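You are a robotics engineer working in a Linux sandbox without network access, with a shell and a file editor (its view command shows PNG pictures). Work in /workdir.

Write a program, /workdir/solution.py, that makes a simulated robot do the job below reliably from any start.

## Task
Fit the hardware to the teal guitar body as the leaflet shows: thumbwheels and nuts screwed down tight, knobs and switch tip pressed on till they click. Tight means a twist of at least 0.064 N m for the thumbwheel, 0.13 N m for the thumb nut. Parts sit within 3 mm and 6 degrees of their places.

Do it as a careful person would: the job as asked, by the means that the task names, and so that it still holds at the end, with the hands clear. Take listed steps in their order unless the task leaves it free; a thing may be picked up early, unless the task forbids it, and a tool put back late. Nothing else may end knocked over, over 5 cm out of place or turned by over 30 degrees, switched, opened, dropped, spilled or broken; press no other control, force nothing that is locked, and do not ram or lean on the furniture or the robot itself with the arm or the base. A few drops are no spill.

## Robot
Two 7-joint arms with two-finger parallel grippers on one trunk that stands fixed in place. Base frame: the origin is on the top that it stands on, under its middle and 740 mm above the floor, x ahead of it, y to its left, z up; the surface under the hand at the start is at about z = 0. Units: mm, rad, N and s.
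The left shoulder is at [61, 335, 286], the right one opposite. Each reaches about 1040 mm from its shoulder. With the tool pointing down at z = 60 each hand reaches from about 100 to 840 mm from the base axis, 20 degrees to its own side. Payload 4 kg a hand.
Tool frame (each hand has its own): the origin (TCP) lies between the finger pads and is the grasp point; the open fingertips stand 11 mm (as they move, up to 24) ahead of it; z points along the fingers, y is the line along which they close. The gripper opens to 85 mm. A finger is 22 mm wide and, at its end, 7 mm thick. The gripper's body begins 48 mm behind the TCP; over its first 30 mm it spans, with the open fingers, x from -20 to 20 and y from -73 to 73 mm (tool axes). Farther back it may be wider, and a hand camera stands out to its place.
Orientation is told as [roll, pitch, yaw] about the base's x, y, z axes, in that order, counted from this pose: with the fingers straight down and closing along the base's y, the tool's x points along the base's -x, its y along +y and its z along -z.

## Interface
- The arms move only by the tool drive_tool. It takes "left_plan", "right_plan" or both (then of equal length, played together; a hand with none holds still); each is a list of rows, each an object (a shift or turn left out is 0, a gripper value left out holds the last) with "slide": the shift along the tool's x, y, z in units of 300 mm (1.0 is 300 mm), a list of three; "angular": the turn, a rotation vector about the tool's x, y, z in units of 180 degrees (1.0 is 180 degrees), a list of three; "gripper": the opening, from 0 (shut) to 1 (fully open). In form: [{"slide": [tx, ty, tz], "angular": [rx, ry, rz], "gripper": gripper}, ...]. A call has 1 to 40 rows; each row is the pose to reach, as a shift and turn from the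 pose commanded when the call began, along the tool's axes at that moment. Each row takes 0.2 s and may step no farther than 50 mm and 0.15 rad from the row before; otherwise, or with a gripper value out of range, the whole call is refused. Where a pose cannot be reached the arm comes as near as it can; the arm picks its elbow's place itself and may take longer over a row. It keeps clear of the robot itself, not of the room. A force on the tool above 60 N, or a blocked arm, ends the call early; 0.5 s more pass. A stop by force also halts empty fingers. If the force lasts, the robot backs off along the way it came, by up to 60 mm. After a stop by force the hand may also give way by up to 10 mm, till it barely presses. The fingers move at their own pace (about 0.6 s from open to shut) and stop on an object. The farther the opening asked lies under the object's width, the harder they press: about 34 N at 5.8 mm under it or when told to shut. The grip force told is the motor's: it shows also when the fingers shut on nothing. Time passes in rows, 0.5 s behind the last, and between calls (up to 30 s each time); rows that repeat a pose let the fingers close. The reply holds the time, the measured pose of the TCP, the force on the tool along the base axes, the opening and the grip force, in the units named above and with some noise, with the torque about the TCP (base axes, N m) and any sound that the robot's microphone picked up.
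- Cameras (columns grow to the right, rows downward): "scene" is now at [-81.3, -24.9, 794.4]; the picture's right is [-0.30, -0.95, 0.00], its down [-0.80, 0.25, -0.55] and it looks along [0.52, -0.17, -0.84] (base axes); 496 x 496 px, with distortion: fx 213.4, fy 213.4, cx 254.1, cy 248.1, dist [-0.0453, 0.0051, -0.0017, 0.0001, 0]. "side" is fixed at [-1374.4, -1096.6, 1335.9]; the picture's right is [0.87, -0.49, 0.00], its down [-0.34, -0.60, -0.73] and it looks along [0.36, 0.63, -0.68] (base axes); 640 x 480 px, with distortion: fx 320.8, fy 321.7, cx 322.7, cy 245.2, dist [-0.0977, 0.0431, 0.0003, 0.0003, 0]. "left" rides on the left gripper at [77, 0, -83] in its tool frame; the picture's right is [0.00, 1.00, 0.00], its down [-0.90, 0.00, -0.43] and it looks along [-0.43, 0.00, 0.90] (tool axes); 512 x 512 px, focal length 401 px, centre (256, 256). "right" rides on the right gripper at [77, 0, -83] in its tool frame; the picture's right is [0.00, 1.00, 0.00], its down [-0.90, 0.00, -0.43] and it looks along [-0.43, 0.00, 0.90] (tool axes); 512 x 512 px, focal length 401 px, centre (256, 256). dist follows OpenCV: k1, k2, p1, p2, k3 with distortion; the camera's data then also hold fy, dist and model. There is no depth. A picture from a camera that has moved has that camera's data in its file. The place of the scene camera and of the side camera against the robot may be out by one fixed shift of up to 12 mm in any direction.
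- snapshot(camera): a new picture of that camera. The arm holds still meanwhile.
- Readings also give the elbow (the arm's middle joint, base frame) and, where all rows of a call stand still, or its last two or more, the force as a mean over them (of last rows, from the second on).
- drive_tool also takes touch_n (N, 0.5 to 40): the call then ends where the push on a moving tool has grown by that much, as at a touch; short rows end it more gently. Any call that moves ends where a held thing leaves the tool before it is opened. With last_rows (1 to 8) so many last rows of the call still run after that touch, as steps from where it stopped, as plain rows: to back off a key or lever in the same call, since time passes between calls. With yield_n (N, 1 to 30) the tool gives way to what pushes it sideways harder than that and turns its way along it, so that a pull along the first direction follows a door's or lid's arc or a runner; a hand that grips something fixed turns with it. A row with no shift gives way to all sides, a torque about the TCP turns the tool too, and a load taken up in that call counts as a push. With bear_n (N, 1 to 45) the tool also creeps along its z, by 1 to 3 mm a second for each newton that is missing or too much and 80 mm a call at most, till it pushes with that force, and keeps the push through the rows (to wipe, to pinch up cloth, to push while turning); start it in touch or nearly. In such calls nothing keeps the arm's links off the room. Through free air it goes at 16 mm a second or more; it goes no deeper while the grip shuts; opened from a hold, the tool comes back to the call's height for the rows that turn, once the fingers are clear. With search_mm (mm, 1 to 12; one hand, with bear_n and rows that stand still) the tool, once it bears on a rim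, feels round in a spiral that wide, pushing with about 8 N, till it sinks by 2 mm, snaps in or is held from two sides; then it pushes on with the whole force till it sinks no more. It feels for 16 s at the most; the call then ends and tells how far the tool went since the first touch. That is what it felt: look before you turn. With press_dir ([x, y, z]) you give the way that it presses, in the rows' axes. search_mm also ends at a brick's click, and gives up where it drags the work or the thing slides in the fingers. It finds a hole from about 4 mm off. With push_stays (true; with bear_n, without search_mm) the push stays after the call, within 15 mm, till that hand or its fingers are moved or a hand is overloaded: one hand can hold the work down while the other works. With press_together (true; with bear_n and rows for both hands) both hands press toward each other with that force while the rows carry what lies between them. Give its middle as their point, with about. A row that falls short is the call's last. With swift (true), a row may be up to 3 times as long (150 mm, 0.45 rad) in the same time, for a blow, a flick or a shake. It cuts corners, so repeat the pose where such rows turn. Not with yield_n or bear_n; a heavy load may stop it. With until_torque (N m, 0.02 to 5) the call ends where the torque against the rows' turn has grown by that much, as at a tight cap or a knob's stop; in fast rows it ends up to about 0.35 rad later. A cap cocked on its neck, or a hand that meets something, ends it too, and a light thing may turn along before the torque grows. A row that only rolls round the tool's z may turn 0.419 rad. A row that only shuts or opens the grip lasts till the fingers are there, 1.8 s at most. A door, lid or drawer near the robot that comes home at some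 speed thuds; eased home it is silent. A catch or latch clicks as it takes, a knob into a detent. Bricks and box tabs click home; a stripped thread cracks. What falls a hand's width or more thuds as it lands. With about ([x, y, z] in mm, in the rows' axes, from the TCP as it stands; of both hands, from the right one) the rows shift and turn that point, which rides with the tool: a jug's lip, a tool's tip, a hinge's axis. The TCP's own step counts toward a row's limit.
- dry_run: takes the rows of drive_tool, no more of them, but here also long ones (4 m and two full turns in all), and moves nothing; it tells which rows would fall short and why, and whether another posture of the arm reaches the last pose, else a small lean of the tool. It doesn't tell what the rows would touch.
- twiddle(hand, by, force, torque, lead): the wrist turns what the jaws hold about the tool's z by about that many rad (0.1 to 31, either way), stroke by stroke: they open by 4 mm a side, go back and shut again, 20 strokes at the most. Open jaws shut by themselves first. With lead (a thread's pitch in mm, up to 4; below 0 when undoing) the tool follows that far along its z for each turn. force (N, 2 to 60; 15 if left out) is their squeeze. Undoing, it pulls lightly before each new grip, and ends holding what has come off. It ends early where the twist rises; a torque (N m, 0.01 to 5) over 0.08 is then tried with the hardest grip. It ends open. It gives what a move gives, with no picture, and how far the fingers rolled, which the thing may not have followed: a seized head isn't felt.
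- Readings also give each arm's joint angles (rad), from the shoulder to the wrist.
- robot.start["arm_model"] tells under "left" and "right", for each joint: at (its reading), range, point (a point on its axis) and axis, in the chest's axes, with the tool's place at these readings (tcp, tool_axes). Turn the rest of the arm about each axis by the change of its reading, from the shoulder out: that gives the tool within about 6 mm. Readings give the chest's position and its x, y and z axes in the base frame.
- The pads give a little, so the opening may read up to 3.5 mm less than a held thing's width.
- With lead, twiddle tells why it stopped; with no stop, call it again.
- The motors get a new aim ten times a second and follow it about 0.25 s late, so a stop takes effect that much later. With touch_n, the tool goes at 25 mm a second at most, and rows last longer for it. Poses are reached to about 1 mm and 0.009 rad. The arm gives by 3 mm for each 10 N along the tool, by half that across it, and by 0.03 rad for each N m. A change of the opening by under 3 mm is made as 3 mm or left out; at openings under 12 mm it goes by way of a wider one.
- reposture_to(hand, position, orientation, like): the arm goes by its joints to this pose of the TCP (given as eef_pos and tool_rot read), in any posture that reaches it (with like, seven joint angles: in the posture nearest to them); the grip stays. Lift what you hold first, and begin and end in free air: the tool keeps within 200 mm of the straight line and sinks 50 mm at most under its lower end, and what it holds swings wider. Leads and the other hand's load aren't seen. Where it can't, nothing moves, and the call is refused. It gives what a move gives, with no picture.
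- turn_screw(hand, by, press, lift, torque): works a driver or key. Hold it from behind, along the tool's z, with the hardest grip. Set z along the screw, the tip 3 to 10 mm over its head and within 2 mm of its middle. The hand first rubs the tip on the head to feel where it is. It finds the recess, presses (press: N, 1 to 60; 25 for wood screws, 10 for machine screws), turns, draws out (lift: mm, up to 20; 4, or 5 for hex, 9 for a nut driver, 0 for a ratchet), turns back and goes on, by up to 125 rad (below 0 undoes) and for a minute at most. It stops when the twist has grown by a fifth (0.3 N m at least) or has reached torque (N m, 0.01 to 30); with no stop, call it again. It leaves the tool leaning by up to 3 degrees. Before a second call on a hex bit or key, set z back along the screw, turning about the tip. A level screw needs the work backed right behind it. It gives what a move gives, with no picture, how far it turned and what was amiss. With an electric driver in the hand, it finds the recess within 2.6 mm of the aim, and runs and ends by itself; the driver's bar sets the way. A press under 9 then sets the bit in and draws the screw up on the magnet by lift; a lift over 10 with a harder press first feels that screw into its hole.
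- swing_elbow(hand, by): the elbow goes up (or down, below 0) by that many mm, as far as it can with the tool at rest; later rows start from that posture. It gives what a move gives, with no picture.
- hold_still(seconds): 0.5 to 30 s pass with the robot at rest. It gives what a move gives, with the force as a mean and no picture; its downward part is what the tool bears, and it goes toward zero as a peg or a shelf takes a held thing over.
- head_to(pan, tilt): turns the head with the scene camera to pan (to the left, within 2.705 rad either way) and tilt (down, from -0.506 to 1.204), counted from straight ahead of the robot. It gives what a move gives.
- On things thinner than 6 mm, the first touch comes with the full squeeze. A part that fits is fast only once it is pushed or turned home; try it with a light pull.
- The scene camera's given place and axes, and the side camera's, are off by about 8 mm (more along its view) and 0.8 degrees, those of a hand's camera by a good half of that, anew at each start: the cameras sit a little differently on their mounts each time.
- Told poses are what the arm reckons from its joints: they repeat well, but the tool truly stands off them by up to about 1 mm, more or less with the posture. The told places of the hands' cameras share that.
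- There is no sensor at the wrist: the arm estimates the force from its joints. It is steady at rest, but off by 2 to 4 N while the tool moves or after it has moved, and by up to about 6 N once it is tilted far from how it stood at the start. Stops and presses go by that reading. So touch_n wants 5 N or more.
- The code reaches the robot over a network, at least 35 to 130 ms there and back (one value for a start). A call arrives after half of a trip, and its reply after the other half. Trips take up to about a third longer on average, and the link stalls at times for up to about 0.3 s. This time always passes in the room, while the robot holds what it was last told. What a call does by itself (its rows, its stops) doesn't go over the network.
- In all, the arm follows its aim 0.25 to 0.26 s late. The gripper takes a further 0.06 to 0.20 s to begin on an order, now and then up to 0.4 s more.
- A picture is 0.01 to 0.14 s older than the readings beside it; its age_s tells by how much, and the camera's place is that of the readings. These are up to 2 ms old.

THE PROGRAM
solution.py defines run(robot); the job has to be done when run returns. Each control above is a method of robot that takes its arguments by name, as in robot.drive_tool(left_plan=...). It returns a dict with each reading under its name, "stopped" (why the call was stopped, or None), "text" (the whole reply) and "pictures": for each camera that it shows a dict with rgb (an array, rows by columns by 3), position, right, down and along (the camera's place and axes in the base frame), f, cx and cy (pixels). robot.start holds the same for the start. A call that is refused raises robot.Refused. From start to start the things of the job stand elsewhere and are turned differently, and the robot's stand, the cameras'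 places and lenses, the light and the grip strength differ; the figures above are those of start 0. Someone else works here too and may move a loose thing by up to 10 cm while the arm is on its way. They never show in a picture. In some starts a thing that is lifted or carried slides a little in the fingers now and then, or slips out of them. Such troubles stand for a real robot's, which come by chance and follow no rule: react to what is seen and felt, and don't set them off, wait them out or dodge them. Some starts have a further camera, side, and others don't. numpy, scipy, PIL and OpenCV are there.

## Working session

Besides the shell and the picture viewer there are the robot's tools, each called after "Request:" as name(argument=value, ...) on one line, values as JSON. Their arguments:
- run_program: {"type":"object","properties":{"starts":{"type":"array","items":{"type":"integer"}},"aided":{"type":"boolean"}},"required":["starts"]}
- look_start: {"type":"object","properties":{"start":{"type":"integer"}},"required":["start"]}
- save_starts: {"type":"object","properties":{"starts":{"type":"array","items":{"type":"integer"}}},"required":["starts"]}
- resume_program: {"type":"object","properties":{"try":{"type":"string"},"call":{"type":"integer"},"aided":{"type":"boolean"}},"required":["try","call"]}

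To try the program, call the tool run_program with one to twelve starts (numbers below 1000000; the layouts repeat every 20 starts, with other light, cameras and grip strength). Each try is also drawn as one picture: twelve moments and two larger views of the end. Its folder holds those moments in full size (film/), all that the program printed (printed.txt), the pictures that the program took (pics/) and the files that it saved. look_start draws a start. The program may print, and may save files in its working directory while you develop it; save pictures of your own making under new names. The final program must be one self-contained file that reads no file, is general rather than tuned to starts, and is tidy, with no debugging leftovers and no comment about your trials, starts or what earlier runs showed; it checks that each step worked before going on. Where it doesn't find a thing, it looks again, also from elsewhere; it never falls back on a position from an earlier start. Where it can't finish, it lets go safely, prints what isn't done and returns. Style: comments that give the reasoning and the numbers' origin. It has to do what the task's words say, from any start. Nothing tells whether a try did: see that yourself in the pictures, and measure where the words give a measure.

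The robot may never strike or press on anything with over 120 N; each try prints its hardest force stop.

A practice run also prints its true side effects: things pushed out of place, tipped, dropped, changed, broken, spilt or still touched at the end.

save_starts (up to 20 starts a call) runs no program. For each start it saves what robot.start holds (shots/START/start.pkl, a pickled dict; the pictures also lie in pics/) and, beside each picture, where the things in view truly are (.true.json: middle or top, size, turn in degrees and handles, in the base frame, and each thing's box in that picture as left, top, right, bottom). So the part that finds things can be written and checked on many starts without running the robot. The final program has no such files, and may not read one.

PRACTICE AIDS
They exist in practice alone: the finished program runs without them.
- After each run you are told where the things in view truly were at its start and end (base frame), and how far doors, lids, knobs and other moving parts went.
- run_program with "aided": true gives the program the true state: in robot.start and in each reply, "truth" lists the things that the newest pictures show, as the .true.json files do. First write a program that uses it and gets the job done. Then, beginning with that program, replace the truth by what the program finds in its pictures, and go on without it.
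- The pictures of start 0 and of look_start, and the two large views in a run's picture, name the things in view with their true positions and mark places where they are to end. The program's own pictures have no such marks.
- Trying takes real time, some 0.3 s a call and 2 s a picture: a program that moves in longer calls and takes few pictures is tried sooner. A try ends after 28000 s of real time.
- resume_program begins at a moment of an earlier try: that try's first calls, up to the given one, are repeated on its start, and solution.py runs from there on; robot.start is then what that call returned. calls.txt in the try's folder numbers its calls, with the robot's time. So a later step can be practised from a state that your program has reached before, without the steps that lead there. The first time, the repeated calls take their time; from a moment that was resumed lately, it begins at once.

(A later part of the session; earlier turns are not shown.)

```bash
cd /workdir; cat src/c_arm.py
```

```text
# ---------------------------------------------------------------- arms

UPPER_ARM, FOREARM, WRIST_TO_TCP = 421.0, 314.0, 309.0    # from robot.start["arm_model"]
SHOULDERS = {'left': np.array([60.0, 330.0, 286.0]), 'right': np.array([60.0, -330.0, 286.0])}
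ROW_MM, ROW_RAD = 45.0, 0.135   # a tenth under the limits of one row
FULL_OPEN = 85.0
PAD_HALF = 11.0                 # half a finger's width


def tip_reach(opening):
    """How far the fingertips stand ahead of the TCP: 11 mm when open, on 57 mm parallel links."""
    return math.sqrt(57.0 ** 2 - (opening / 2 - 5.9) ** 2) - 32.8


def hand_balls(width, spare=0.0):
    """The hand as balls (x, y, z, radius) in the tool frame, for all openings from width to width + spare.

    The fingers' balls are points on their edges."""
    tip, opening = tip_reach(width), min(width + spare, FULL_OPEN)
    inner, balls = opening / 2, []
    for side in (-1, 1):
        # A pad is 7 to 8 mm thick; 6.5 mm up its backing makes that 13 mm.
        balls += [(x, side * y, z, 1.0) for x in (-PAD_HALF, 0, PAD_HALF)
                  for y, z in ((width / 2, tip), (inner + 8, tip), (inner + 13, tip - 6.5), (inner + 14, tip - 22))]
        balls += [(0, side * (inner + 10), tip - 42, 18.0), (0, side * (38 + opening / 6), -52, 23.0)]
    balls += [(0, 0, -70, 30.0), (-34, 0, -103, 30.0), (60, 0, -105, 26.0), (85, 0, -97, 24.0), (52, 0, -160, 34.0)]
    balls += [(0, 0, -z, 47.0) for z in (112, 150, 190, 230, 270, 309)]
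    return np.array(balls)


def hand_corners(opening):
    """Convex pieces, in the tool frame, that cover what the hand's camera sees of the hand."""
    tip, inner = tip_reach(opening), opening / 2
    section = ((inner - 1, tip + 2), (inner + 11, tip + 2), (inner + 17, tip - 6), (inner - 1, tip - 60),
               (inner + 45, tip - 38), (inner + 70, tip - 60))
    fingers = [[(x, side * y, z) for x in (-14, 14) for y, z in section] for side in (-1, 1)]
    return fingers + [[(x, y, -46) for x in (0, 22) for y in (-50, 50)]]


def radius_for(shoulder_angle, rise):
    """How far out the wrist is, at this rise over the shoulder, when the upper arm leans out by that angle."""
    drop = UPPER_ARM * math.cos(shoulder_angle) - rise
    return UPPER_ARM * math.sin(shoulder_angle) + math.sqrt(max(FOREARM ** 2 - drop ** 2, 0.0))


def straight(start, goal, step=10.0):
    """Poses along the straight way, both ends included."""
    distance, angle = start.gap(goal)
    return [start.towards(goal, share) for share in np.linspace(0, 1, 2 + int(max(distance / step, angle / 0.06)))]


def paced(path):
    """Cut a finely sampled path into rows that keep within a row's limits and start and end gently."""
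    gaps = [a.gap(b) for a, b in zip(path, path[1:])]
    run = np.cumsum([0.0] + [max(d / ROW_MM, a / ROW_RAD) + 1e-9 for d, a in gaps])
    if run[-1] < 0.1:
        return path[-1:]
    middles = np.arange(math.ceil(run[-1]) + 2) + 0.5
    steps = np.minimum(2, np.minimum(middles, middles[::-1]))
    places = np.interp(np.cumsum(steps) * run[-1] / steps.sum(), run, np.arange(len(path)))
    index = np.minimum(places.astype(int), len(path) - 2)
    return [path[i].towards(path[i + 1], place - i) for i, place in zip(index, places)]


class Arm:
    """One arm with its gripper and camera. aim is the pose from which the next rows count."""

    def __init__(self, robot, name):
        self.robot, self.name = robot, name
        self.side = 1 if name == 'left' else -1
        self.shoulder = SHOULDERS[name]
        self.reply = robot.start
        self.aim = self.pose
        self.mount = np.zeros(6)    # see View.remount
        self.grey = None            # see View.tones
        self.heard_click = False
        self.parked = False
        self.load = None            # the part in the fingers
        self.held = None            # its pose in the tool's frame
        self.holding = 0.0          # the opening read when it was gripped

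    # ---- readings

    def read(self, key):
        return np.array(self.reply[f'{self.name}_{key}'], float)

    @property
    def pose(self):
        axes = Rotation.from_euler('xyz', self.read('tool_rot')).as_matrix() @ np.diag([-1.0, 1.0, -1.0])
        return Pose(self.read('eef_pos'), axes)

    @property
    def width(self):
        return min(float(self.read('gripper_width')), FULL_OPEN)

    @property
    def lift(self):
        """The upward force on the tool. It has an offset, so only its changes count."""
        return self.read('contact_force')[2]

    @property
    def lost_load(self):
        """The fingers are told to shut for as long as they hold, so they close on when a part slips out."""
        return self.load is not None and self.width < self.holding - 3

    def check_load(self):
        if self.lost_load:
            raise Trouble(f'the {self.load.kind.name} has left the fingers')

    def call(self, control, **arguments):
        """Use one of the robot's controls. Returns why it ended early, or None."""
        try:
            self.reply = getattr(self.robot, control)(**arguments)
        except self.robot.Refused as refusal:
            raise Trouble(f'{control} was refused: {refusal}') from None
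        text = self.reply['text']
        self.heard_click |= bool(re.search(r'heard:.*(snap|click)', text))
        log_call(self, control, arguments)  # DEV
        return self.reply['stopped'] or ('a row was out of reach' if 'out of reach' in text else None)

    def look(self):
        self.settle()
        self.check_load()
        view = View(self.robot.snapshot(camera=self.name)['pictures'][self.name]).remount(self.mount)
        view.tool, view.grey = self.pose, self.grey
        for corners in hand_corners(self.width):
            view.hide(view.tool.apply(corners))
        log_view(self, view)  # DEV
        return view

    def would_show(self, poses, points):
        """For each pose of the tool, the share of the points that its camera has in view past the fingers."""
        view = View(self.robot.start['pictures'][self.name])
        view.camera = HAND_CAMERA
        for corners in hand_corners(self.width):
            view.hide(corners)
        return [view.shows(view.project(pose.local(points))).mean() for pose in poses]

    # ---- moving

    def plan(self, rows, opening=None):
        plan, before = [], np.zeros(3)
        for pose in rows:
            step = self.aim.inverse() @ pose
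            angular = Rotation.from_matrix(step.R).as_rotvec()
            # Past half a turn the vector has to grow on instead of flipping over.
            before = min(angular, angular - 2 * math.pi * unit(angular), key=lambda v: np.linalg.norm(v - before))
            row = {'slide': (step.p / 300).tolist(), 'angular': (before / math.pi).tolist()}
            if opening is not None:
                row['gripper'] = min(opening / FULL_OPEN, 1.0)
            plan.append(row)
        return {f'{self.name}_plan': plan}

    def drive(self, rows, opening=None, **options):
        """Play the rows. Returns why they ended early, or None."""
        while rows:
            # Rows are given as turns from the call's first pose; beyond 2.8 rad a new call is begun.
            count = next((k for k, row in enumerate(rows[:40]) if k and self.aim.gap(row)[1] > 2.8), 40)
            batch, rows = rows[:count], rows[count:]
            stopped = self.call('drive_tool', **self.plan(batch, opening), **options)
            self.aim = batch[-1]
            if stopped or 'bear_n' in options:
                self.settle()
                return stopped
        return None

    def settle(self):
        """Wait till the arm has stopped swaying, and count on from where it stands.

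        The arm stays up to 1 mm off what is commanded; counting from the reading takes that out."""
        for _ in range(6):
            before = self.pose
            self.call('hold_still', seconds=0.5)
            if before.gap(self.pose)[0] < 0.12:
                break
        self.aim = self.pose

    def grip(self, opening):
        self.drive([self.aim], opening)

    def slide(self, goal):
        """A short, straight move through free air."""
        stopped = self.drive(paced(straight(self.aim, goal)))
        if stopped:
            raise Trouble(f'the {self.name} arm was stopped: {stopped}')

    def approach(self, goal, rises):
        """Come down over goal in stages, ending at the last of the rises.

        Each stop is off to the side by a steady part and by about 0.3 mm of chance. Going by the
        mean of all stops takes out the one without chasing the other."""
        for count, rise in enumerate(rises, 2):
            self.slide(goal.shifted(rise * UP))
            self.aim = self.aim.shifted((self.pose.p - self.aim.p) / count)

    def feel(self, *poses, step=1.5):
        """Go slowly through these poses or to the first touch. Returns how far above the last the tool ends."""
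        rows = [row for start, goal in zip((self.aim, *poses), poses) for row in straight(start, goal, step)[1:]]
        # The force reading is off by up to 4 N on the move, so 7 N is the lightest sure touch.
        self.drive(rows, touch_n=7)
        return self.pose.p[2] - poses[-1].p[2]

    def push(self, force, **options):
        """Bear straight down."""
        return self.drive([self.aim] * 5, bear_n=force, press_dir=(-self.aim.R[2]).tolist(), **options)

    def ease(self, unloaded):
        """Take the push off, or the hand would jump down on opening. The arm gives 0.3 mm a newton."""
        for _ in range(3):
            if self.lift - unloaded > 3:
                self.drive(straight(self.aim, self.aim.shifted(UP * 0.3 * (self.lift - unloaded - 1)), 3)[1:])
                self.settle()

    def can_follow(self, rows):
        """Ask the robot. dry_run takes only 40 rows, but long ones, so the rows are thinned out."""
        every = math.ceil(len(rows) / 40)
        try:
            text = self.robot.dry_run(**self.plan(rows[::-every][::-1]))['text']
            if 'every row is in reach' not in text: log('   dry run:', text[:200].replace('\n', ' / '))  # DEV
            return 'every row is in reach' in text
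        except self.robot.Refused:
            return False

    def raise_elbow(self):
        """The arm picks its elbow's place itself. All planning here assumes that it stands up."""
        if abs(self.read('joint angles')[2]) > 0.9 and self.read('joint angles')[1] > 0:
            self.call('swing_elbow', hand=self.name, by=300)
            self.settle()
        _, shoulder, twist, *_ = self.read('joint angles')
        if (abs(twist) > 1.3 or shoulder < -0.1) and self.aim.p[2] > 250:
            # The shoulder has flipped over; the way back leads through the upright upper arm.
            _, azimuth, _, _, _, roll = self.polar(self.aim)
            goal = self.from_polar([radius_for(0, 330), azimuth, 307, 0, 0, np.clip(roll, -2, 2)])
            angles = Rotation.from_matrix(goal.R @ np.diag([-1.0, 1.0, -1.0])).as_euler('xyz')
            with contextlib.suppress(Trouble):
                self.call('reposture_to', hand=self.name, position=goal.p.tolist(), orientation=angles.tolist(),
                          like=self.joints_for(goal))
                self.settle()

    # ---- a rough model of the arm, for choosing poses and ways

    def elbow_for(self, pose):
        """The wrist's middle, and the elbow's place when it stands straight above the line to it."""
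        wrist = pose.p - WRIST_TO_TCP * pose.R[:, 2]
        offset = wrist - self.shoulder
        distance, radius = math.hypot(*offset), max(math.hypot(*offset[:2]), 1e-6)
        cosine = (UPPER_ARM ** 2 + distance ** 2 - FOREARM ** 2) / (2 * UPPER_ARM * distance)
        rise = math.atan2(offset[2], radius) + arccos(cosine)
        return wrist, self.shoulder + UPPER_ARM * np.append(offset[:2] / radius * math.cos(rise), math.sin(rise))

    def joints_for(self, pose):
        """The joint angles for a pose with the elbow up."""
        wrist, elbow = self.elbow_for(pose)
        azimuth = math.atan2(wrist[1] - self.shoulder[1], wrist[0] - self.shoulder[0])
        out, across, _ = turn_z(azimuth).T
        upper, fore, (x, y, z) = (elbow - self.shoulder) / UPPER_ARM, unit(wrist - elbow), pose.R.T
        twist = math.atan2(z @ across, z @ (fore[2] * out - (fore @ out) * UP))
        return [-self.side * azimuth, math.atan2(upper @ out, upper[2]), 0.0, arccos(upper @ fore),
                self.side * twist, arccos(fore @ z), -self.side * math.atan2(fore @ y, fore @ x)]

    def strain(self, pose):
        """0 for a comfortable pose, more near joint limits and singular postures, infinite beyond."""
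        distance = math.hypot(*(pose.p - WRIST_TO_TCP * pose.R[:, 2] - self.shoulder))
        # The elbow's range allows 244 to 735 mm from shoulder to wrist.
        if not 252 < distance < 724:
            return math.inf
        swing, shoulder, _, _, twist, bend, roll = self.joints_for(pose)
        if abs(swing) > 2.4 or shoulder < 0.05 or abs(twist) > 2 or bend > 1.92 or abs(roll) > 2.65:
            return math.inf
        return (max(0.0, 290 - distance) / 60 + max(0.0, distance - 680) / 60 + 8 * max(0.0, 0.22 - shoulder)
                + 3 * max(0.0, 0.45 - bend) + 0.1 * abs(roll) + 1.5 * max(0.0, abs(roll) - 1.9))

    def polar(self, pose):
        """A pose as the arm sees it: the wrist's radius and azimuth about the shoulder, the TCP's
        height, and the tool's tilt (two values) and roll against the arm's upright plane."""
        offset = pose.p - WRIST_TO_TCP * pose.R[:, 2] - self.shoulder
        azimuth = math.atan2(offset[1], offset[0])
        axes = turn_z(-azimuth) @ pose.R
        across = math.hypot(axes[0, 2], axes[1, 2])
        tilt = np.array([axes[1, 2], -axes[0, 2], 0.0]) * math.atan2(across, -axes[2, 2]) / max(across, 1e-9)
        level = turn(-tilt) @ axes
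        roll = math.atan2(level[1, 0], level[0, 0])
        # Of roll's values a turn apart, the one that the last joint has.
        last_joint = -self.side * self.joints_for(pose)[6]
        return np.array([math.hypot(*offset[:2]), azimuth, pose.p[2], *tilt[:2], last_joint + wrap(roll - last_joint)])

    def from_polar(self, polar):
        radius, azimuth, z, tilt_x, tilt_y, roll = polar
        axes = turn_z(azimuth) @ turn([tilt_x, tilt_y, 0.0]) @ tool_axes(roll)
        p = self.shoulder + turn_z(azimuth)[:, 0] * radius + WRIST_TO_TCP * axes[:, 2]
        return Pose([p[0], p[1], z], axes)

    def routes(self, goal):
        """Ways to goal, the lowest first, each as three paths: up, across and down.

        A swing round the shoulder rolls the way that the last joint allows, not the shortest way,
        and keeps the upper arm leaning out, since upright it is singular and may flip over. Its
        different radii give a choice of ways past the mast."""
        def raised(pose):
            while pose.p[2] < height - 0.1:
                higher = pose.shifted(UP * min(20, height - pose.p[2]))
                if self.strain(higher) > self.strain(pose) + 0.5 and self.strain(higher) > 1.5:
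                    break
                pose = higher
            return pose

        def aloft(polar, radius):
            rise = height + WRIST_TO_TCP * math.cos(math.hypot(*polar[3:5])) - self.shoulder[2]
            least = max(radius_for(0.22, rise), math.sqrt(max(265 ** 2 - rise ** 2, 0.0)))
            return np.r_[min(max(radius, least), math.sqrt(max(722 ** 2 - rise ** 2, 0.0))), polar[1], height, polar[3:]]

        top = max(self.aim.p[2], goal.p[2])
        for height in [top] + [z for z in (top + 35, 130, 210, 310, 380) if z > top + 20]:
            leave, arrive = raised(self.aim), raised(goal)
            up, down = straight(self.aim, leave), straight(arrive, goal)
            start, end = self.polar(leave), self.polar(arrive)
            last_joint = -self.side * self.read('joint angles')[6]
            start[5] = last_joint + wrap(start[5] - last_joint)
            across = straight(leave, arrive)
            worst = max(self.strain(leave), self.strain(arrive)) + 0.5
            if abs(end[5] - start[5]) + abs(end[1] - start[1]) < 3 and max(map(self.strain, across)) < worst:
                yield up, across, down
            for radii in [(start[0], end[0])] + [(radius, radius) for radius in (end[0], start[0], 450, 350, 550)]:
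                corners = [aloft(start, start[0]), aloft(start, radii[0]), aloft(end, radii[1]), aloft(end, end[0])]
                swing = [self.from_polar(a + share * (b - a)) for a, b in zip(corners, corners[1:])
                         for share in np.linspace(0, 1, 2 + int(np.abs((b - a) / [15, 0.03, 15, 0.08, 0.08, 0.1]).max()))]
                yield up, straight(leave, swing[0]) + swing + straight(swing[-1], arrive), down

    def balls(self, poses, hand):
        """Hand, forearm and upper arm as balls in the base frame: their centres for each pose, and their radii."""
        wrists, elbows = np.moveaxis([self.elbow_for(pose) for pose in poses], 1, 0)
        links = [wrists + (elbows - wrists) * k / 4 for k in (1, 2, 3, 4)]
        links += [elbows + (self.shoulder - elbows) * k / 5 for k in (1, 2)]
        hands = np.array([pose.apply(hand[:, :3]) for pose in poses])
        return np.hstack([hands, np.stack(links, 1)]), np.r_[hand[:, 3], np.full(6, 60.0)]

    def hand(self):
        """The hand as it is now, with what it holds, as balls in the tool frame."""
        balls = hand_balls(self.width)
        if self.load is None:
            return balls
        points = self.held.apply(self.load.kind.corners)
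        return np.vstack([balls, np.column_stack([points, np.ones(len(points))])])

    def rods(self, pose, elbow):
        wrist = pose.p - WRIST_TO_TCP * pose.R[:, 2]
        return [Rod(self.shoulder, elbow, 60), Rod(elbow, wrist, 60), Rod(wrist, pose.p, 100)]

    def parking(self, azimuth=1.2):
        """A pose out to its own side and above everything."""
        return self.from_polar([470, self.side * azimuth, 330, 0, 0, 0])
```

```bash
cd /workdir; cat src/d_room.py src/e_edges.py
```

```text
# ---------------------------------------------------------------- obstacles

AMPLE = 12.0    # a gap beyond which more room is no gain


class Rod:
    def __init__(self, start, end, radius):
        self.start, self.span, self.radius = np.array(start, float), np.subtract(end, start), radius

    def gaps(self, centres, radii):
        offset = centres - self.start
        share = np.clip(offset @ self.span / (self.span @ self.span), 0, 1)
        return np.linalg.norm(offset - share[..., None] * self.span, axis=-1) - self.radius - radii


class Prism:
    """A polygon, widened by a margin, that stands on the table and reaches up to top."""

    def __init__(self, polygon, top, margin=0.0):
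        self.polygon, self.top, self.margin = np.asarray(polygon, float)[:, :2], top, margin
        self.middle = self.polygon.mean(0)
        self.radius = np.linalg.norm(self.polygon - self.middle, axis=1).max()

    def gaps(self, centres, radii):
        above = np.maximum(centres[..., 2] - self.top, 0)
        level = np.maximum(np.linalg.norm(centres[..., :2] - self.middle, axis=-1) - self.radius, 0)
        # Only near balls are worth the exact distance.
        near = np.hypot(level, above) < radii + 30
        offset = centres[near][:, None, :2] - self.polygon
        edges = np.roll(self.polygon, -1, 0) - self.polygon
        share = np.clip((offset * edges).sum(-1) / (edges * edges).sum(-1), 0, 1)
        crossed = (offset[..., 1] < 0) != (offset[..., 1] < edges[:, 1])
        crossed &= (offset[..., 0] * edges[:, 1] < offset[..., 1] * edges[:, 0]) == (edges[:, 1] > 0)
        level[near] = np.linalg.norm(offset - share[..., None] * edges, axis=-1).min(1) * (crossed.sum(1) % 2 == 0)
        gaps = np.hypot(np.maximum(level - self.margin, 0), above) - radii
        # Heights are known well, so whatever passes over the top is as good as clear.
        return np.where(above > radii, np.maximum(gaps, AMPLE), gaps)


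def hull(points):
    return cv2.convexHull(np.asarray(points, np.float32)[:, :2].copy())[:, 0].astype(float)


def circle(diameter, x=0.0, y=0.0, corners=24):
    """The polygon whose sides touch the circle."""
    angles, radius = np.arange(corners) * 2 * math.pi / corners, diameter / 2 / math.cos(math.pi / corners)
    return np.stack([x + radius * np.cos(angles), y + radius * np.sin(angles)], 1)


def box(length, width, x=0.0, y=0.0):
    return np.array([(-1, -1), (1, -1), (1, 1), (-1, 1)]) * [length / 2, width / 2] + [x, y]


# The robot's fixed parts, measured in its own pictures: the mast's foot, bracket, pole and head,
# and each arm's column with the socket box behind it.
ROBOT_FEET = [Prism(circle(104), 50), Prism(box(150, 66, -18), 118)]
ROBOT_FEET += [Prism(polygon, top) for x, y, _ in SHOULDERS.values()
               for polygon, top in ((circle(96, x, y), 335), (box(50, 70, x - 40, y), 130))]
MAST = [Rod((0, 0, 100), (-170, 0, 700), 25), Rod((-170, 0, 700), (-90, 0, 800), 80)]


# ---------------------------------------------------------------- fitting shapes to edges

class Edges:
    """Points on a thing's edges, each with the edge's direction and the normals of its two faces.

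    A smooth edge, as between the facets of a cylinder, shows only where it is the silhouette."""

    def __init__(self, points, tangents, faces, smooth):
        self.points, self.tangents, self.faces, self.smooth = points, tangents, faces, smooth

    def __add__(self, other):
        return Edges(*map(np.concatenate, zip(vars(self).values(), vars(other).values())))

    def __getitem__(self, chosen):
        return Edges(*(values[chosen] for values in vars(self).values()))

    def moved(self, pose):
        return Edges(pose.apply(self.points), self.tangents @ pose.R.T, self.faces @ pose.R.T, self.smooth)

    def seen_from(self, eye):
        facing = (unit(eye - self.points)[:, None] * self.faces).sum(-1)
        return np.where(self.smooth, facing.prod(1) < 0, facing.max(1) > 0.2)


def join(edges):
    return functools.reduce(Edges.__add__, edges)


def edge(start, end, faces, smooth=False):
    count = math.ceil(np.linalg.norm(end - start) / 3)
    points = start + np.outer((np.arange(count) + 0.5) / count, end - start)
    return Edges(points, np.tile(unit(end - start), (count, 1)), np.tile(faces, (count, 1, 1)), np.full(count, smooth))


def lifted(polygon, z):
    return np.column_stack([polygon, np.full(len(polygon), float(z))])


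def rim(polygon, z, face=UP, walled=False):
    """The edge round a counter-clockwise polygon on a level face; walled if the face ends there."""
    corners = lifted(polygon, z)
    return join(edge(a, b, [face, np.cross(unit(b - a), UP) if walled else face])
                for a, b in zip(corners, np.roll(corners, -1, 0)))


def solid(polygon, low, high, rounding=0.0):
    """The edges of an upright prism. A rounded top edge shows halfway round its bend, 0.3 radii in and down."""
    corners = lifted(polygon, low)
    walls = np.cross(unit(np.roll(corners, -1, 0) - corners), UP)
    uprights = [edge(corner, corner + (high - low - rounding) * UP, faces, len(polygon) > 8)
                for corner, faces in zip(corners, zip(walls, np.roll(walls, 1, 0)))]
    top = polygon * (1 - 0.6 * rounding / np.ptp(polygon, axis=0))
    return join([rim(top, high - 0.3 * rounding, UP, True), rim(polygon, low, -UP, True), *uprights])


def contrast(steps):
    return np.linalg.norm(steps, axis=-1)


def trace(view, edges, reach, strength=contrast):
    """Look across each edge, up to reach pixels, for the strongest step in colour.

    Returns which points are in view, the pixels found, the direction searched and the strengths."""
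    pixels = view.project(edges.points)
    along = unit(view.project(edges.points + 0.1 * edges.tangents) - pixels)
    across = along[:, ::-1] * [-1, 1]
    shown = view.shows(pixels) & edges.seen_from(view.camera.p)
    pixels, along, across = pixels[shown], along[shown], across[shown]
    offsets = np.arange(-reach - 1, reach + 1.1, 0.25)
    lines = pixels[:, None] + offsets[:, None] * across[:, None]
    profile = sum(view.colours(lines + k * along[:, None]) for k in (-1, 0, 1)) / 3
    steps, offsets = strength(profile[:, 8:] - profile[:, :-8]), offsets[4:-4]
    # Of two edges the nearer is preferred, and a slope at the window's end is no edge.
    peaks = (steps[:, 1:-1] >= steps[:, :-2]) & (steps[:, 1:-1] > steps[:, 2:])
    merit = peaks * steps[:, 1:-1] / (1 + 2 * (offsets[1:-1] / reach) ** 2)
    row, k = np.arange(len(steps)), merit.argmax(1) + 1
    before, best, after = steps[row, k - 1], steps[row, k], steps[row, k + 1]
    fine = np.clip(0.125 * (before - after) / np.minimum(before - 2 * best + after, -1e-6), -0.2, 0.2)
    return shown, pixels + (offsets[k] + fine)[:, None] * across, across, np.maximum(best, 0) * peaks.any(1)


def fit_edges(scene, spread, reaches, strength=contrast):
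    """Find the values x for which scene(x), a list of (view, edges), lies on the pictures' edges.

    spread is how far each value may be expected from 0. Returns x and, for each view, the number
    of points in view and how many of them lie on an edge."""
    spread = np.maximum(spread, 1e-6)
    x = np.zeros(len(spread))
    for reach in reaches:
        traced = [trace(view, edges, reach, strength) for view, edges in scene(x)]

        def misses(values):
            return np.concatenate([((view.project(edges.points[shown]) - pixels) * across).sum(1)
                                   for (view, edges), (shown, pixels, across, _) in zip(scene(values), traced)])

        miss = misses(x)
        slopes = np.stack([misses(x + step) - miss for step in np.diag(spread) * 1e-3], 1) * 1e3
        clear = clearness(np.concatenate([t[3] for t in traced]))
        # Cauchy weights; the fit is linear enough to keep one set of slopes while they settle.
        step = np.zeros(len(x))
        for scale in (reach, reach / 2, reach / 4, reach / 4, reach / 4):
            weights = clear / (scale ** 2 + (miss + slopes @ step) ** 2)
            step = -np.linalg.solve(slopes.T * weights @ slopes + np.eye(len(x)), slopes.T * weights @ miss + x / spread)
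        x = x + step * spread
    on_edge = clear * np.exp(-(miss + slopes @ step) ** 2 / 2)
    counts = [len(t[3]) for t in traced]
    return x, np.array(counts), np.array([part.sum() for part in np.split(on_edge, np.cumsum(counts)[:-1])])


def clearness(strength):
    """0 to 1. The pictures' grain makes steps of up to about 8 of 255 levels."""
    return strength ** 4 / (strength ** 4 + 12.0 ** 4)


def nudged(pose, x, axes=np.eye(3)):
    """The pose shifted by x[:3] and turned about its origin by x[3:6], both along these axes."""
    return Pose(pose.p + axes @ x[:3], turn(axes @ x[3:6]) @ pose.R)


def agreement(view, edges, shifts, most=1000):
    """For each shift, the sum of how well the picture's edges run along these; each counts up to 1."""
    edges = edges[edges.seen_from(view.camera.p)]
    every = 1 + len(edges.points) // most
    points, tangents = edges.points[::every], edges.tangents[::every]
    if not len(points):
        return np.zeros(len(shifts))
    dx, dy = unit(view.project(points + 0.1 * tangents) - view.project(points)).T
    pixels = view.project(points + shifts[:, None])
    alike = (sample(view.directions, pixels) * np.stack([dx * dx - dy * dy, 2 * dx * dy], -1)).sum(-1)
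    return every * (alike * view.shows(pixels)).sum(-1)


def locate(views, edges, pose, spread, axes=np.eye(3), x=(0,), y=(0,), z=(0,), roll=(0,), pitch=(0,), yaw=(0,)):
    """Fit a rigid shape to the pictures, starting from the best of all these nudges to its pose.

    Returns the pose and, for each view, a match from 0 to 1: the share of the edges that lie where
    the pose puts them and run its way. What is out of view counts against it beyond half of the shape."""
    shifts, turns = np.array(list(itertools.product(x, y, z)), float), list(itertools.product(roll, pitch, yaw))
    start = pose
    if len(shifts) * len(turns) > 1:
        turned = [edges.moved(nudged(pose, np.r_[0.0, 0, 0, angles], axes)) for angles in turns]
        scores = np.array([sum(agreement(view, shape, shifts @ axes.T, 150) for view in views) for shape in turned])
        i, j = np.unravel_index(scores.argmax(), scores.shape)
        start = nudged(pose, np.r_[shifts[j], turns[i]], axes)

    def scene(values):
        moved = edges.moved(nudged(start, values, axes))
        return [(view, moved) for view in views]

    values, shown, found = fit_edges(scene, spread, (4, 3, 2, 2))
    along, facing = np.array([(max(0, agreement(view, shape, np.zeros((1, 3)))[0]), shape.seen_from(view.camera.p).sum())
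                              for view, shape in scene(values)]).T
    return nudged(start, values, axes), np.sqrt(found * along) / np.maximum(shown, facing / 2 + 1)


def span(reach, step=1.0):
    """Even steps through 0 that reach about so far to each side."""
    count = round(reach / step)
    return np.arange(-count, count + 1) * step
```

```bash
cd /workdir; cat src/f_body.py src/g_parts.py src/i_grips.py
```

```text
# ---------------------------------------------------------------- the guitar body

# The body's frame: the origin is the middle of the bridge pickup's cavity on the top face, x points
# to the neck. All sizes were measured in the hand cameras' pictures.
MAT_TOP, BODY_TOP = 2.0, 46.0
OUTLINE = np.array([
    (-187, 0), (-182, 55), (-165, 98), (-135, 132), (-100, 148), (-70, 151), (-35, 141), (5, 119), (35, 107),
    (65, 105), (110, 114), (160, 125), (190, 117), (212, 88), (205, 70), (188, 50), (190, 27), (190, -30),
    (160, -35), (146, -50), (155, -68), (178, -82), (182, -98), (165, -112), (120, -112), (65, -105),
    (30, -111), (-10, -132), (-45, -148), (-80, -152), (-120, -141), (-160, -106), (-181, -58)], float)
CAVITIES = [box(39.3, 71.2), box(39.3, 71.2, 97)]
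NECK_POCKET = box(50, 53.7, 153.1)
POCKET_EDGES = rim(NECK_POCKET, 0)[rim(NECK_POCKET, 0).points[:, 0] < 175]     # it is open towards the neck
RECESS_EDGES = rim(CAVITIES[0], 0) + rim(CAVITIES[1], 0) + POCKET_EDGES
POSTS, STUDS = [(-41, -37), (-41, 37)], [(-91, -41), (-91, 41)]
POTS = [(-13, -98), (-63, -116), (-113, -106), (-148, -68)]
PINS, SWITCH = [(52, -72), (112, -75)], (152, 84)
# What stands on the body, as (polygon, foot, top). Shafts show 0.5 mm thinner than they are.
FITTINGS = [(circle(diameter, *at, corners=16), low, high) for places, diameter, low, high in (
    (POSTS, 12, 0, 2), (POSTS, 4.5, 2, 19.5), (STUDS, 5.5, 0, 30), (POTS, 5.3, 2, 13.5),
    (PINS, 12, 0, 6), (PINS, 3.5, 6, 13.5), ([SWITCH], 11, 0, 6), ([SWITCH], 3, 6, 20)) for at in places]
FITTINGS += [(circle(11, corners=6)[::-1, ::-1] + at, 0, 2) for at in POTS]
LANDMARKS = join([RECESS_EDGES, *(solid(*fitting) for fitting in FITTINGS)])


def wood_to_teal(steps):
    return steps @ [-1.0, 1.0, 1.0]


def spot_body(view, grid, yaws):
    """Match the outline to the picture's teal. Returns the score (about 1 for the body) and the pose."""
    pixels = view.project(grid.at(BODY_TOP))
    red, green, blue = np.moveaxis(view.colours(pixels), -1, 0)
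    teal = (green > 1.15 * red + 3) & (blue > 1.03 * red)
    # The varnish mirrors the lamps, so white counts neither for nor against.
    glare = np.minimum(red, blue) > (np.median(green[teal]) if teal.any() else 255)
    evidence = (np.where(teal, 1.0, np.where(glare, 0.0, -1.0)) * view.shows(pixels)).astype(np.float32)
    patch = Grid((-260, -260), (260 + grid.cell / 2,) * 2, grid.cell)
    border = np.ones((int(40 / grid.cell) | 1,) * 2)
    matches = []
    for yaw in yaws:
        outline, *recesses = [polygon @ turn_z(yaw)[:2, :2].T for polygon in [OUTLINE, NECK_POCKET] + CAVITIES]
        inside = patch.fill(outline)
        template = (1.5 * inside - 0.5 * cv2.dilate(inside, border) - 4.0 * patch.fill(*recesses)) / inside.sum()
        scores = cv2.filter2D(evidence, -1, template.astype(np.float32), borderType=cv2.BORDER_CONSTANT)
        matches.append((scores.max(), upright([*grid.xy.reshape(-1, 2)[scores.argmax()], BODY_TOP], yaw)))
    return max(matches, key=lambda match: match[0])


def respot_body(view, body, reach):
    grid = Grid(body.p[:2] - 260 - reach, body.p[:2] + 260 + reach, 3)
    return spot_body(view, grid, body.yaw + np.radians(np.arange(-30, 31, 2)))


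def calibrate(views, body):
    """Fit the camera's mount and the body's pose to the recesses' edges, seen from all round.

    Returns both, and the share of the edges that were found where the fit puts them."""
    def scene(x):
        edges = RECESS_EDGES.moved(nudged(body, x[6:]))
        return [(view.remount(x[:6]), edges) for view in views]

    spread = [6, 6, 8, 0.012, 0.012, 0.012, 10, 10, 3, 0, 0, 0.05]
    x, shown, found = fit_edges(scene, spread, (25, 25, 20, 16, 12, 8, 6, 4, 3, 2), wood_to_teal)
    scene(x)
    return x[:6], nudged(body, x[6:]), found.sum() / max(shown.sum(), 1)


def mat_colour(views, body):
    """The mat is the dull, dark ground round the body."""
    around = body.apply(lifted(np.vstack([OUTLINE * 1.12, OUTLINE * 1.2]), MAT_TOP - BODY_TOP))
    colours = np.vstack([view.colours(view.project(around))[view.shows(view.project(around))] for view in views])
    dull = (colours.max(1) < 1.35 * colours.min(1)) & (colours[:, 1] < 140)
    if dull.sum() < 8:
        raise Trouble('the mat round the body is not in view')
    return np.median(colours[dull], 0)


# ---------------------------------------------------------------- the parts

# Bounds on View.tones (light, warm, lime). Steel mirrors the room, so its light varies most.
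STEEL = (0.1, -0.15, -0.06), (1.6, 0.25, 0.06)
GOLD = (0.0, 0.7, 0.2), (1.6, 2.2, 0.7)
BLACK = (-1.3, -0.1, -0.05), (0.6, 0.28, 0.06)
MIXED = (-0.2, -0.15, -0.06), (1.6, 0.9, 0.25)      # steel with gold on it
WHITE = (0.7, -0.05, -0.04), (1.5, 0.2, 0.05)
CREAM = (0.6, 0.22, 0.04), (1.4, 0.55, 0.16)
ORANGE = (-0.4, 0.85, -0.15), (1.0, 2.4, 0.45)
MAT = (-0.9, -0.12, -0.04), (0.7, 0.11, 0.04)
WOOD = (-0.4, 0.4, 0.02), (1.0, 0.72, 0.12)


def within(tones, bounds):
    """1 inside the bounds, falling to 0 outside."""
    beyond = np.maximum(0, np.maximum(bounds[0] - tones, tones - bounds[1]))
    return np.exp(-((beyond / [0.15, 0.08, 0.04]) ** 2).sum(-1))


class Posture:
    """One way for a part to lie: what shows from above, in a level frame under its middle."""

    def __init__(self, kind, polygons, height, period, offset=Pose()):
        self.kind, self.height, self.period = kind, height, period
        self.offset = offset        # the part's own frame
        self.edges = join(rim(polygon, height) for polygon in polygons)
        grid = Grid((-65, -65), (65, 65), 0.5)
        inside = grid.fill(polygons[0])
        self.face = grid.at(height)[cv2.erode(inside - grid.fill(*polygons[1:]), np.ones((5, 5))) > 0][::7]
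        self.around = grid.at(0)[cv2.dilate(inside, np.ones((33, 33))) > cv2.dilate(inside, np.ones((29, 29)))][::23]


class Kind:
    """A sort of part. Its frame has the origin under its middle and, once fitted, the body's axes."""

    def __init__(self, name, paint, outline, height, period, seats, entry, low, holes=(), marks=(),
                 rest=0.0, rounding=0.0):
        self.name, self.paint, self.outline, self.height = name, paint, outline, height
        self.period = period        # the turn after which it looks the same; 0 for a round one
        self.turns = np.array([turn_z(yaw) for yaw in np.arange(0, 6.28, period or math.pi / 12)])
        self.alike = [Pose(R=axes) for axes in self.turns]
        self.seats = [Pose(seat) for seat in seats]     # where it belongs, in the body's frame
        self.entry = entry          # how high over the body it first meets what it slides over or into
        self.low = low              # how far above its underside the fingertips end
        self.rest = rest            # how high above the table it is kept
        self.marks = np.array([mark.mean(0) for mark in marks])     # spots of another colour on its top
        self.radius = np.linalg.norm(outline, axis=1).max()
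        self.half = half_x, half_y = np.ptp(outline, axis=0) / 2
        self.corners = np.vstack([lifted(outline, 0), lifted(outline, height)])
        self.blocks = [self.corners]    # its convex pieces
        self.edges = join([solid(outline, 0, height, rounding), *(rim(hole, 0, -UP) for hole in holes),
                           *(rim(polygon, height) for polygon in [*holes, *marks])])
        self.proud = self.edges[self.edges.points[:, 2] + seats[0][2] > -0.1]     # what shows once it is fitted
        self.standing = Posture(self, [outline, *holes, *marks], height, period)
        self.lying = Posture(self, [box(height, 2 * half_y)], half_x * (2 if period else 1), math.pi,
                             Pose((-height / 2, 0, half_x), turn_y(math.pi / 2)))
        self.inverted = Posture(self, [polygon[::-1] * [1, -1] for polygon in [outline, *holes]], height, period,
                                Pose(UP * height, np.diag([1.0, -1.0, -1.0])))
        # How it may come to rest after a fall, as far as that looks different from afar.
        self.postures = ([self.standing] + [self.lying] * bool(height > 0.8 * half_x)
                         + [self.inverted] * bool(marks or period > math.pi))


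def bores(diameter, *places):
    return [circle(diameter, *at, corners=12) for at in places or [(0, 0)]]


POLES = [circle(5, x, y, 8) for x in (-9, 9) for y in range(-25, 26, 10)]
SADDLES = [box(5.4, 8.6, 0, 10.4 * (k - 2.5)) for k in range(6)]
GUARD_OUTLINE = np.array([(-56, 2), (-40, -19), (30, -25), (54, -20), (43, 22), (-54, 22)], float)

WHEEL = Kind('thumbwheel', STEEL, circle(19), 8, 0, [(*at, 2) for at in POSTS], 20, 1.3, bores(5.2))
BRIDGE = Kind('bridge', MIXED, box(14, 88), 9, math.pi, [(-41, 0, 10)], 20, 1.5,
              bores(5.8, (0, -37), (0, 37)), SADDLES)
SPACER = Kind('spacer', BLACK, circle(16), 8, 0, [(*at, 0) for at in STUDS], 30, 1.6, bores(6.6))
TAILPIECE = Kind('tailpiece', STEEL, box(18, 102), 12, math.pi, [(-91, 0, 8)], 30, 2, bores(6.8, (0, -41), (0, 41)))
NUT = Kind('thumb nut', GOLD, circle(19), 12, 0, [(*at, 20) for at in STUDS], 30, 3, bores(6.2))
BLACK_PICKUP = Kind('bridge pickup', BLACK, box(38, 70), 22, math.pi, [(0, 0, -12)], 0, 13.5, marks=POLES, rounding=3)
SILVER_PICKUP = Kind('neck pickup', STEEL, box(38, 70), 22, math.pi, [(97, 0, -12)], 0, 13.5, marks=POLES, rounding=3)
RING = Kind('pickup ring', CREAM, box(48, 92), 8, math.pi, [(0, 0, 0), (97, 0, 0)], 10, 1.6, [box(39.5, 71.7)])
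RING.blocks = [np.vstack([lifted(wall, 0), lifted(wall, 8)]) for side in (-1, 1)
               for wall in (box(4.3, 92, 21.9 * side), box(48, 10.2, 0, 40.9 * side))]
GUARD = Kind('pickguard', WHITE, GUARD_OUTLINE, 3, 2 * math.pi, [(82, -72, 6)], 13.5, -1,
             bores(5.3, (-30, 0), (30, -3)), rest=12)
SWITCH_RING = Kind('switch ring', BLACK, circle(33), 3, 0, [(*SWITCH, 0)], 6, -0.7, [circle(13)], rest=12)
TIP = Kind('switch tip', ORANGE, circle(12), 16, 0, [(*SWITCH, 10)], 20, 4, rounding=1)
TONE_KNOB = Kind('tone knob', BLACK, circle(25), 16, 0, [(*at, 2) for at in POTS[2:]], 13.5, 3, rounding=1)
VOLUME_KNOB = Kind('volume knob', CREAM, circle(25), 16, 0, [(*at, 2) for at in POTS[:2]], 13.5, 3, rounding=1)
TONE_KNOB.edges = TONE_KNOB.proud = TONE_KNOB.edges + rim(circle(22), 16)   # on black, its top's flat shows best
LEAFLET_ORDER = [WHEEL, BRIDGE, SPACER, TAILPIECE, NUT, BLACK_PICKUP, SILVER_PICKUP, RING, GUARD, SWITCH_RING,
                 TIP, TONE_KNOB, VOLUME_KNOB]


# The task asks for 0.064 and 0.13 N m; half as much again covers the noise of the wrist's reading.
TORQUES = {WHEEL: 0.1, NUT: 0.2}
THREADS = {WHEEL: 5.0, NUT: 6.0}    # how far above its seat a part meets its thread
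PITCH = 1.0
PRESSED_ON = (TIP, TONE_KNOB, VOLUME_KNOB)
PICKUPS = (BLACK_PICKUP, SILVER_PICKUP)


class Part:
    def __init__(self, kind, pose):
        self.kind, self.pose = kind, pose
        self.ends_known = False     # of a lying part: whether it has been seen which end has the hole,
        self.ends_tried = False     # and whether that has been tried where it is now
        self.fast = False           # whether it has been screwed tight or has clicked
        self.home = None            # once it is fitted: which of its kind's seats it has taken,
        self.seat = None            # and its measured pose in the body's frame

    @property
    def middle(self):
        return self.pose.apply(UP * self.kind.height / 2)

    @property
    def lies(self):
        return abs(self.pose.R[2, 2]) < 0.5

    @property
    def inverted(self):
        return self.pose.R[2, 2] <= -0.5

    @property
    def posture(self):
        return self.kind.lying if self.lies else self.kind.inverted if self.inverted else self.kind.standing

    @property
    def stands(self):
        return self.posture is self.kind.standing

    @property
    def needs_both_hands(self):
        """A long part is turned over by passing it from hand to hand, a round one by leaning the hand."""
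        return bool(self.kind.period) and not self.stands

    @property
    def frame(self):
        """The level frame on the ground under it. If it lies, x points from its underside to its top."""
        if self.lies:
            return upright(self.middle - UP * self.kind.half[0], math.atan2(self.pose.R[1, 2], self.pose.R[0, 2]))
        return upright(self.middle - UP * self.kind.height / 2, self.pose.yaw)

    def swap_ends(self):
        self.pose = self.pose @ self.kind.inverted.offset

    def prism(self):
        corners = self.pose.apply(self.kind.corners)
        if self.seat is not None:
            return Prism(hull(corners), corners[:, 2].max(), 0.7)
        return Prism(hull(corners), corners[:, 2].max() + 2, 2)

    def measure(self, views, edges, reach, rises, floor):
        """Fit its edges to the pictures, up to reach to the side and by these rises from its pose.

        Returns the match. If that is poor the part may lie on something or lean, and that is tried too."""
        frame, radius = self.frame, self.kind.radius
        own, turns = frame.inverse() @ self.pose, bool(self.kind.period or self.lies)
        edges, yaws = edges.moved(own), span(2 * turns) * 1.2 / radius
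        level, leaning = [1, 1, 1, 0, 0, 0.05 * turns], [1, 1, 1, 0.04, 0.04, 0.05 * turns]
        pose, match = locate(views, edges, frame, level, frame.R, span(reach), span(reach), rises, yaw=yaws)
        # A step of tilt moves the rim by 1.6 mm; a part caught on one edge leans by up to 0.4 rad.
        half_x, half_y = self.kind.half
        wider = [(level, dict(x=span(9, 1.5), y=span(9, 1.5), z=np.arange(-12, 28, 1.5), yaw=2 * yaws)),
                 (leaning, dict(x=span(3, 1.5), y=span(3, 1.5), z=span(7.5, 1.5),
                                roll=span(min(8 / half_y, 0.4), 1.6 / half_y), pitch=span(min(8 / half_x, 0.4), 1.6 / half_x)))]
        for spread, ranges in wider:
            if match.mean() < 0.72:
                other, other_match = locate(views, edges, pose, spread, frame.R, **ranges)
                if other_match.mean() > match.mean() + 0.07:
                    log('      wider', pose.local(other.p), Rotation.from_matrix(other.R @ pose.R.T).as_rotvec(degrees=True), match, other_match)  # DEV
                    pose, match = other, other_match
        if pose.p[2] < floor - 2:
            # Nothing sinks into what it rests on: one of two edges that run close together was taken for the other.
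            pose, match = locate(views, edges, upright([*pose.p[:2], floor], pose.yaw), np.multiply(level, [1, 1, 0, 0, 0, 1]),
                                 frame.R, span(4, 0.5), span(4, 0.5))
        self.pose = pose @ own
        return match

    def shows_hole(self, view, z):
        """Whether its end at height z is darker in the middle. Light falls off towards the table, so the
        middle is compared with its two level sides."""
        across = unit(np.cross(self.pose.R[:, 2], UP)) if self.lies else self.pose.R[:, 0]
        along = np.cross(self.pose.R[:, 2], across)
        points = self.pose.apply(UP * z) + span(4, 0.5)[:, None, None] * across + span(1)[:, None] * along
        light = view.colours(view.project(points)).mean((1, 2))
        log('      hole', z, light.round())  # DEV
        return light[4:-4].min() < 0.8 * (light[:2].mean() + light[-2:].mean()) / 2


# ---------------------------------------------------------------- grips

SPARE = 10.0    # how much wider than a part the fingers open for it
QUARTER = math.pi / 2

# Where the fingers may close on a part, in its frame: the camera's heading, the width between the pads,
# the place between them, and how far above its underside the fingertips end. The cost ranks the choices.
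Hold = collections.namedtuple('Hold', 'cost heading width x y low')
Grip = collections.namedtuple('Grip', 'cost width tool')


def holds(kind):
    if kind in (BRIDGE, TAILPIECE):
        return [Hold(abs(y) / 25, QUARTER, 2 * kind.half[0], 0, y, kind.low) for y in (0, -18, 18)]
    if kind in PICKUPS:
        return [Hold(0, QUARTER, 38, 0, 0, kind.low), Hold(0.2, 0, 70, 0, 0, kind.low)]
    if kind is RING:
        # Beside the bridge there is no room for a finger, so a ring may also go by its 10 mm end wall,
        # with the inner finger above the pickup.
        return ([Hold(abs(y) / 25, QUARTER, 48, 0, y, kind.low) for y in (0, -20, 20)]
                + [Hold(0.6, 0, 10.2, 0, y, 4.5) for y in (-40.9, 40.9)])
    if kind is GUARD:
        # One pad lies flat on its straight edge, 22 mm from its origin.
        return [Hold(abs(x) / 25, heading, width, x, 22 - width / 2, kind.low)
                for heading in (0, math.pi) for x, width in ((0, 45.4), (-25, 43.2), (25, 47))]
    # Next to a wall a round part is taken nearer to the pads' edge.
    return [Hold(abs(x) / 2, 0, 2 * kind.outline[0, 0], x, 0, kind.low) for x in (0, -5, 5)]


def end_holds(part):
    """Holds near one end of a long part, which leave the other end to the other hand."""
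    kind = part.kind
    if kind is GUARD:
        return [hold._replace(y=-hold.y if part.inverted else hold.y) for hold in holds(kind) if hold.x]
    return [Hold(0, heading, kind.height if part.lies else 2 * kind.half[0], 0, y, min(kind.low, 4))
            for heading in (-QUARTER, QUARTER) for y in (-23, 23)]


def lying_holds(kind):
    """Holds across and along a round part that lies on its side."""
    return [Hold(0, k * QUARTER, width, 0, 0, max(1.3, kind.radius - 8))
            for k, width in enumerate([2 * kind.outline[0, 0], kind.height] * 2)]


def tool_for(hold, lean, corner):
    """The tool's pose with the pads' lowest corner at the hold's height, this far along the heading."""
    axes = tool_axes(hold.heading, lean)
    lowest = turn_z(hold.heading)[:, 0] * corner + [hold.x, hold.y, hold.low]
    return Pose(lowest - axes @ [-math.copysign(PAD_HALF, lean), 0, tip_reach(hold.width)], axes)


def gripped(tool, part):
    """The part's pose in the tool's frame once the pads have set it square between them."""
    held = tool.inverse() @ part.pose
    closing = held.R[1]
    square = unit(closing * ([0, 0, 1] if abs(closing[2]) > 0.7 else [1, 1, 0]))
    middle = Pose(UP * part.kind.height / 2)
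    return held @ middle @ Pose(R=turn(np.cross(square, closing))) @ middle.inverse()


def grips(part, by_an_end=False):
    """The ways to grip a part, in its level frame, the best first."""
    kind, found = part.kind, []
    # The fingertips reach 3 mm down a flat-sided part, or half way; at a lying round one 2 mm past its axis.
    highest = middle_highest = max(part.posture.height - 3, part.posture.height / 2)
    rolls = part.lies and not kind.period
    if rolls:
        highest, middle_highest = kind.radius - 2, kind.radius - 0.4
    choices = lying_holds(kind) if rolls else end_holds(part) if by_an_end else holds(kind)
    # Raised by 2.2 mm the fingertips clear the mat's edge beside a part on the bare table.
    for hold, rise in itertools.product(choices, (0, 2.2, 4)):
        hold = hold._replace(cost=hold.cost + rise / 4, low=hold.low + rise)
        if hold.low > highest:
            continue
        for lean in (0, 0.15, -0.15, 0.3, -0.3, 0.45, -0.45, 0.6):
            # A leaning pad reaches deepest at its corner, so the corner is brought to 6 mm from the middle.
            corner = -math.copysign(6 if lean else PAD_HALF, lean)
            if hold.low + 6 * math.tan(abs(lean)) <= middle_highest:
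                found.append(Grip(hold.cost + 0.3 * bool(lean) + 2.5 * abs(lean), hold.width, tool_for(hold, lean, corner)))
        if rolls and hold.heading == math.pi:
            # Taken at 62 degrees towards its hole, it stands on the hole when the hand leans 28 degrees
            # the other way. The pads cover 6.5 mm of its length and stay clear of the table both times.
            for lean in (1.08, 0.96, 0.84):
                corner = 6.5 - kind.height / 2 - (kind.radius - hold.low) / math.tan(lean)
                found.append(Grip(hold.cost + 0.5 + 3 * (1.08 - lean), hold.width, tool_for(hold, lean, corner)))
    return sorted(found, key=lambda grip: grip.cost)
```

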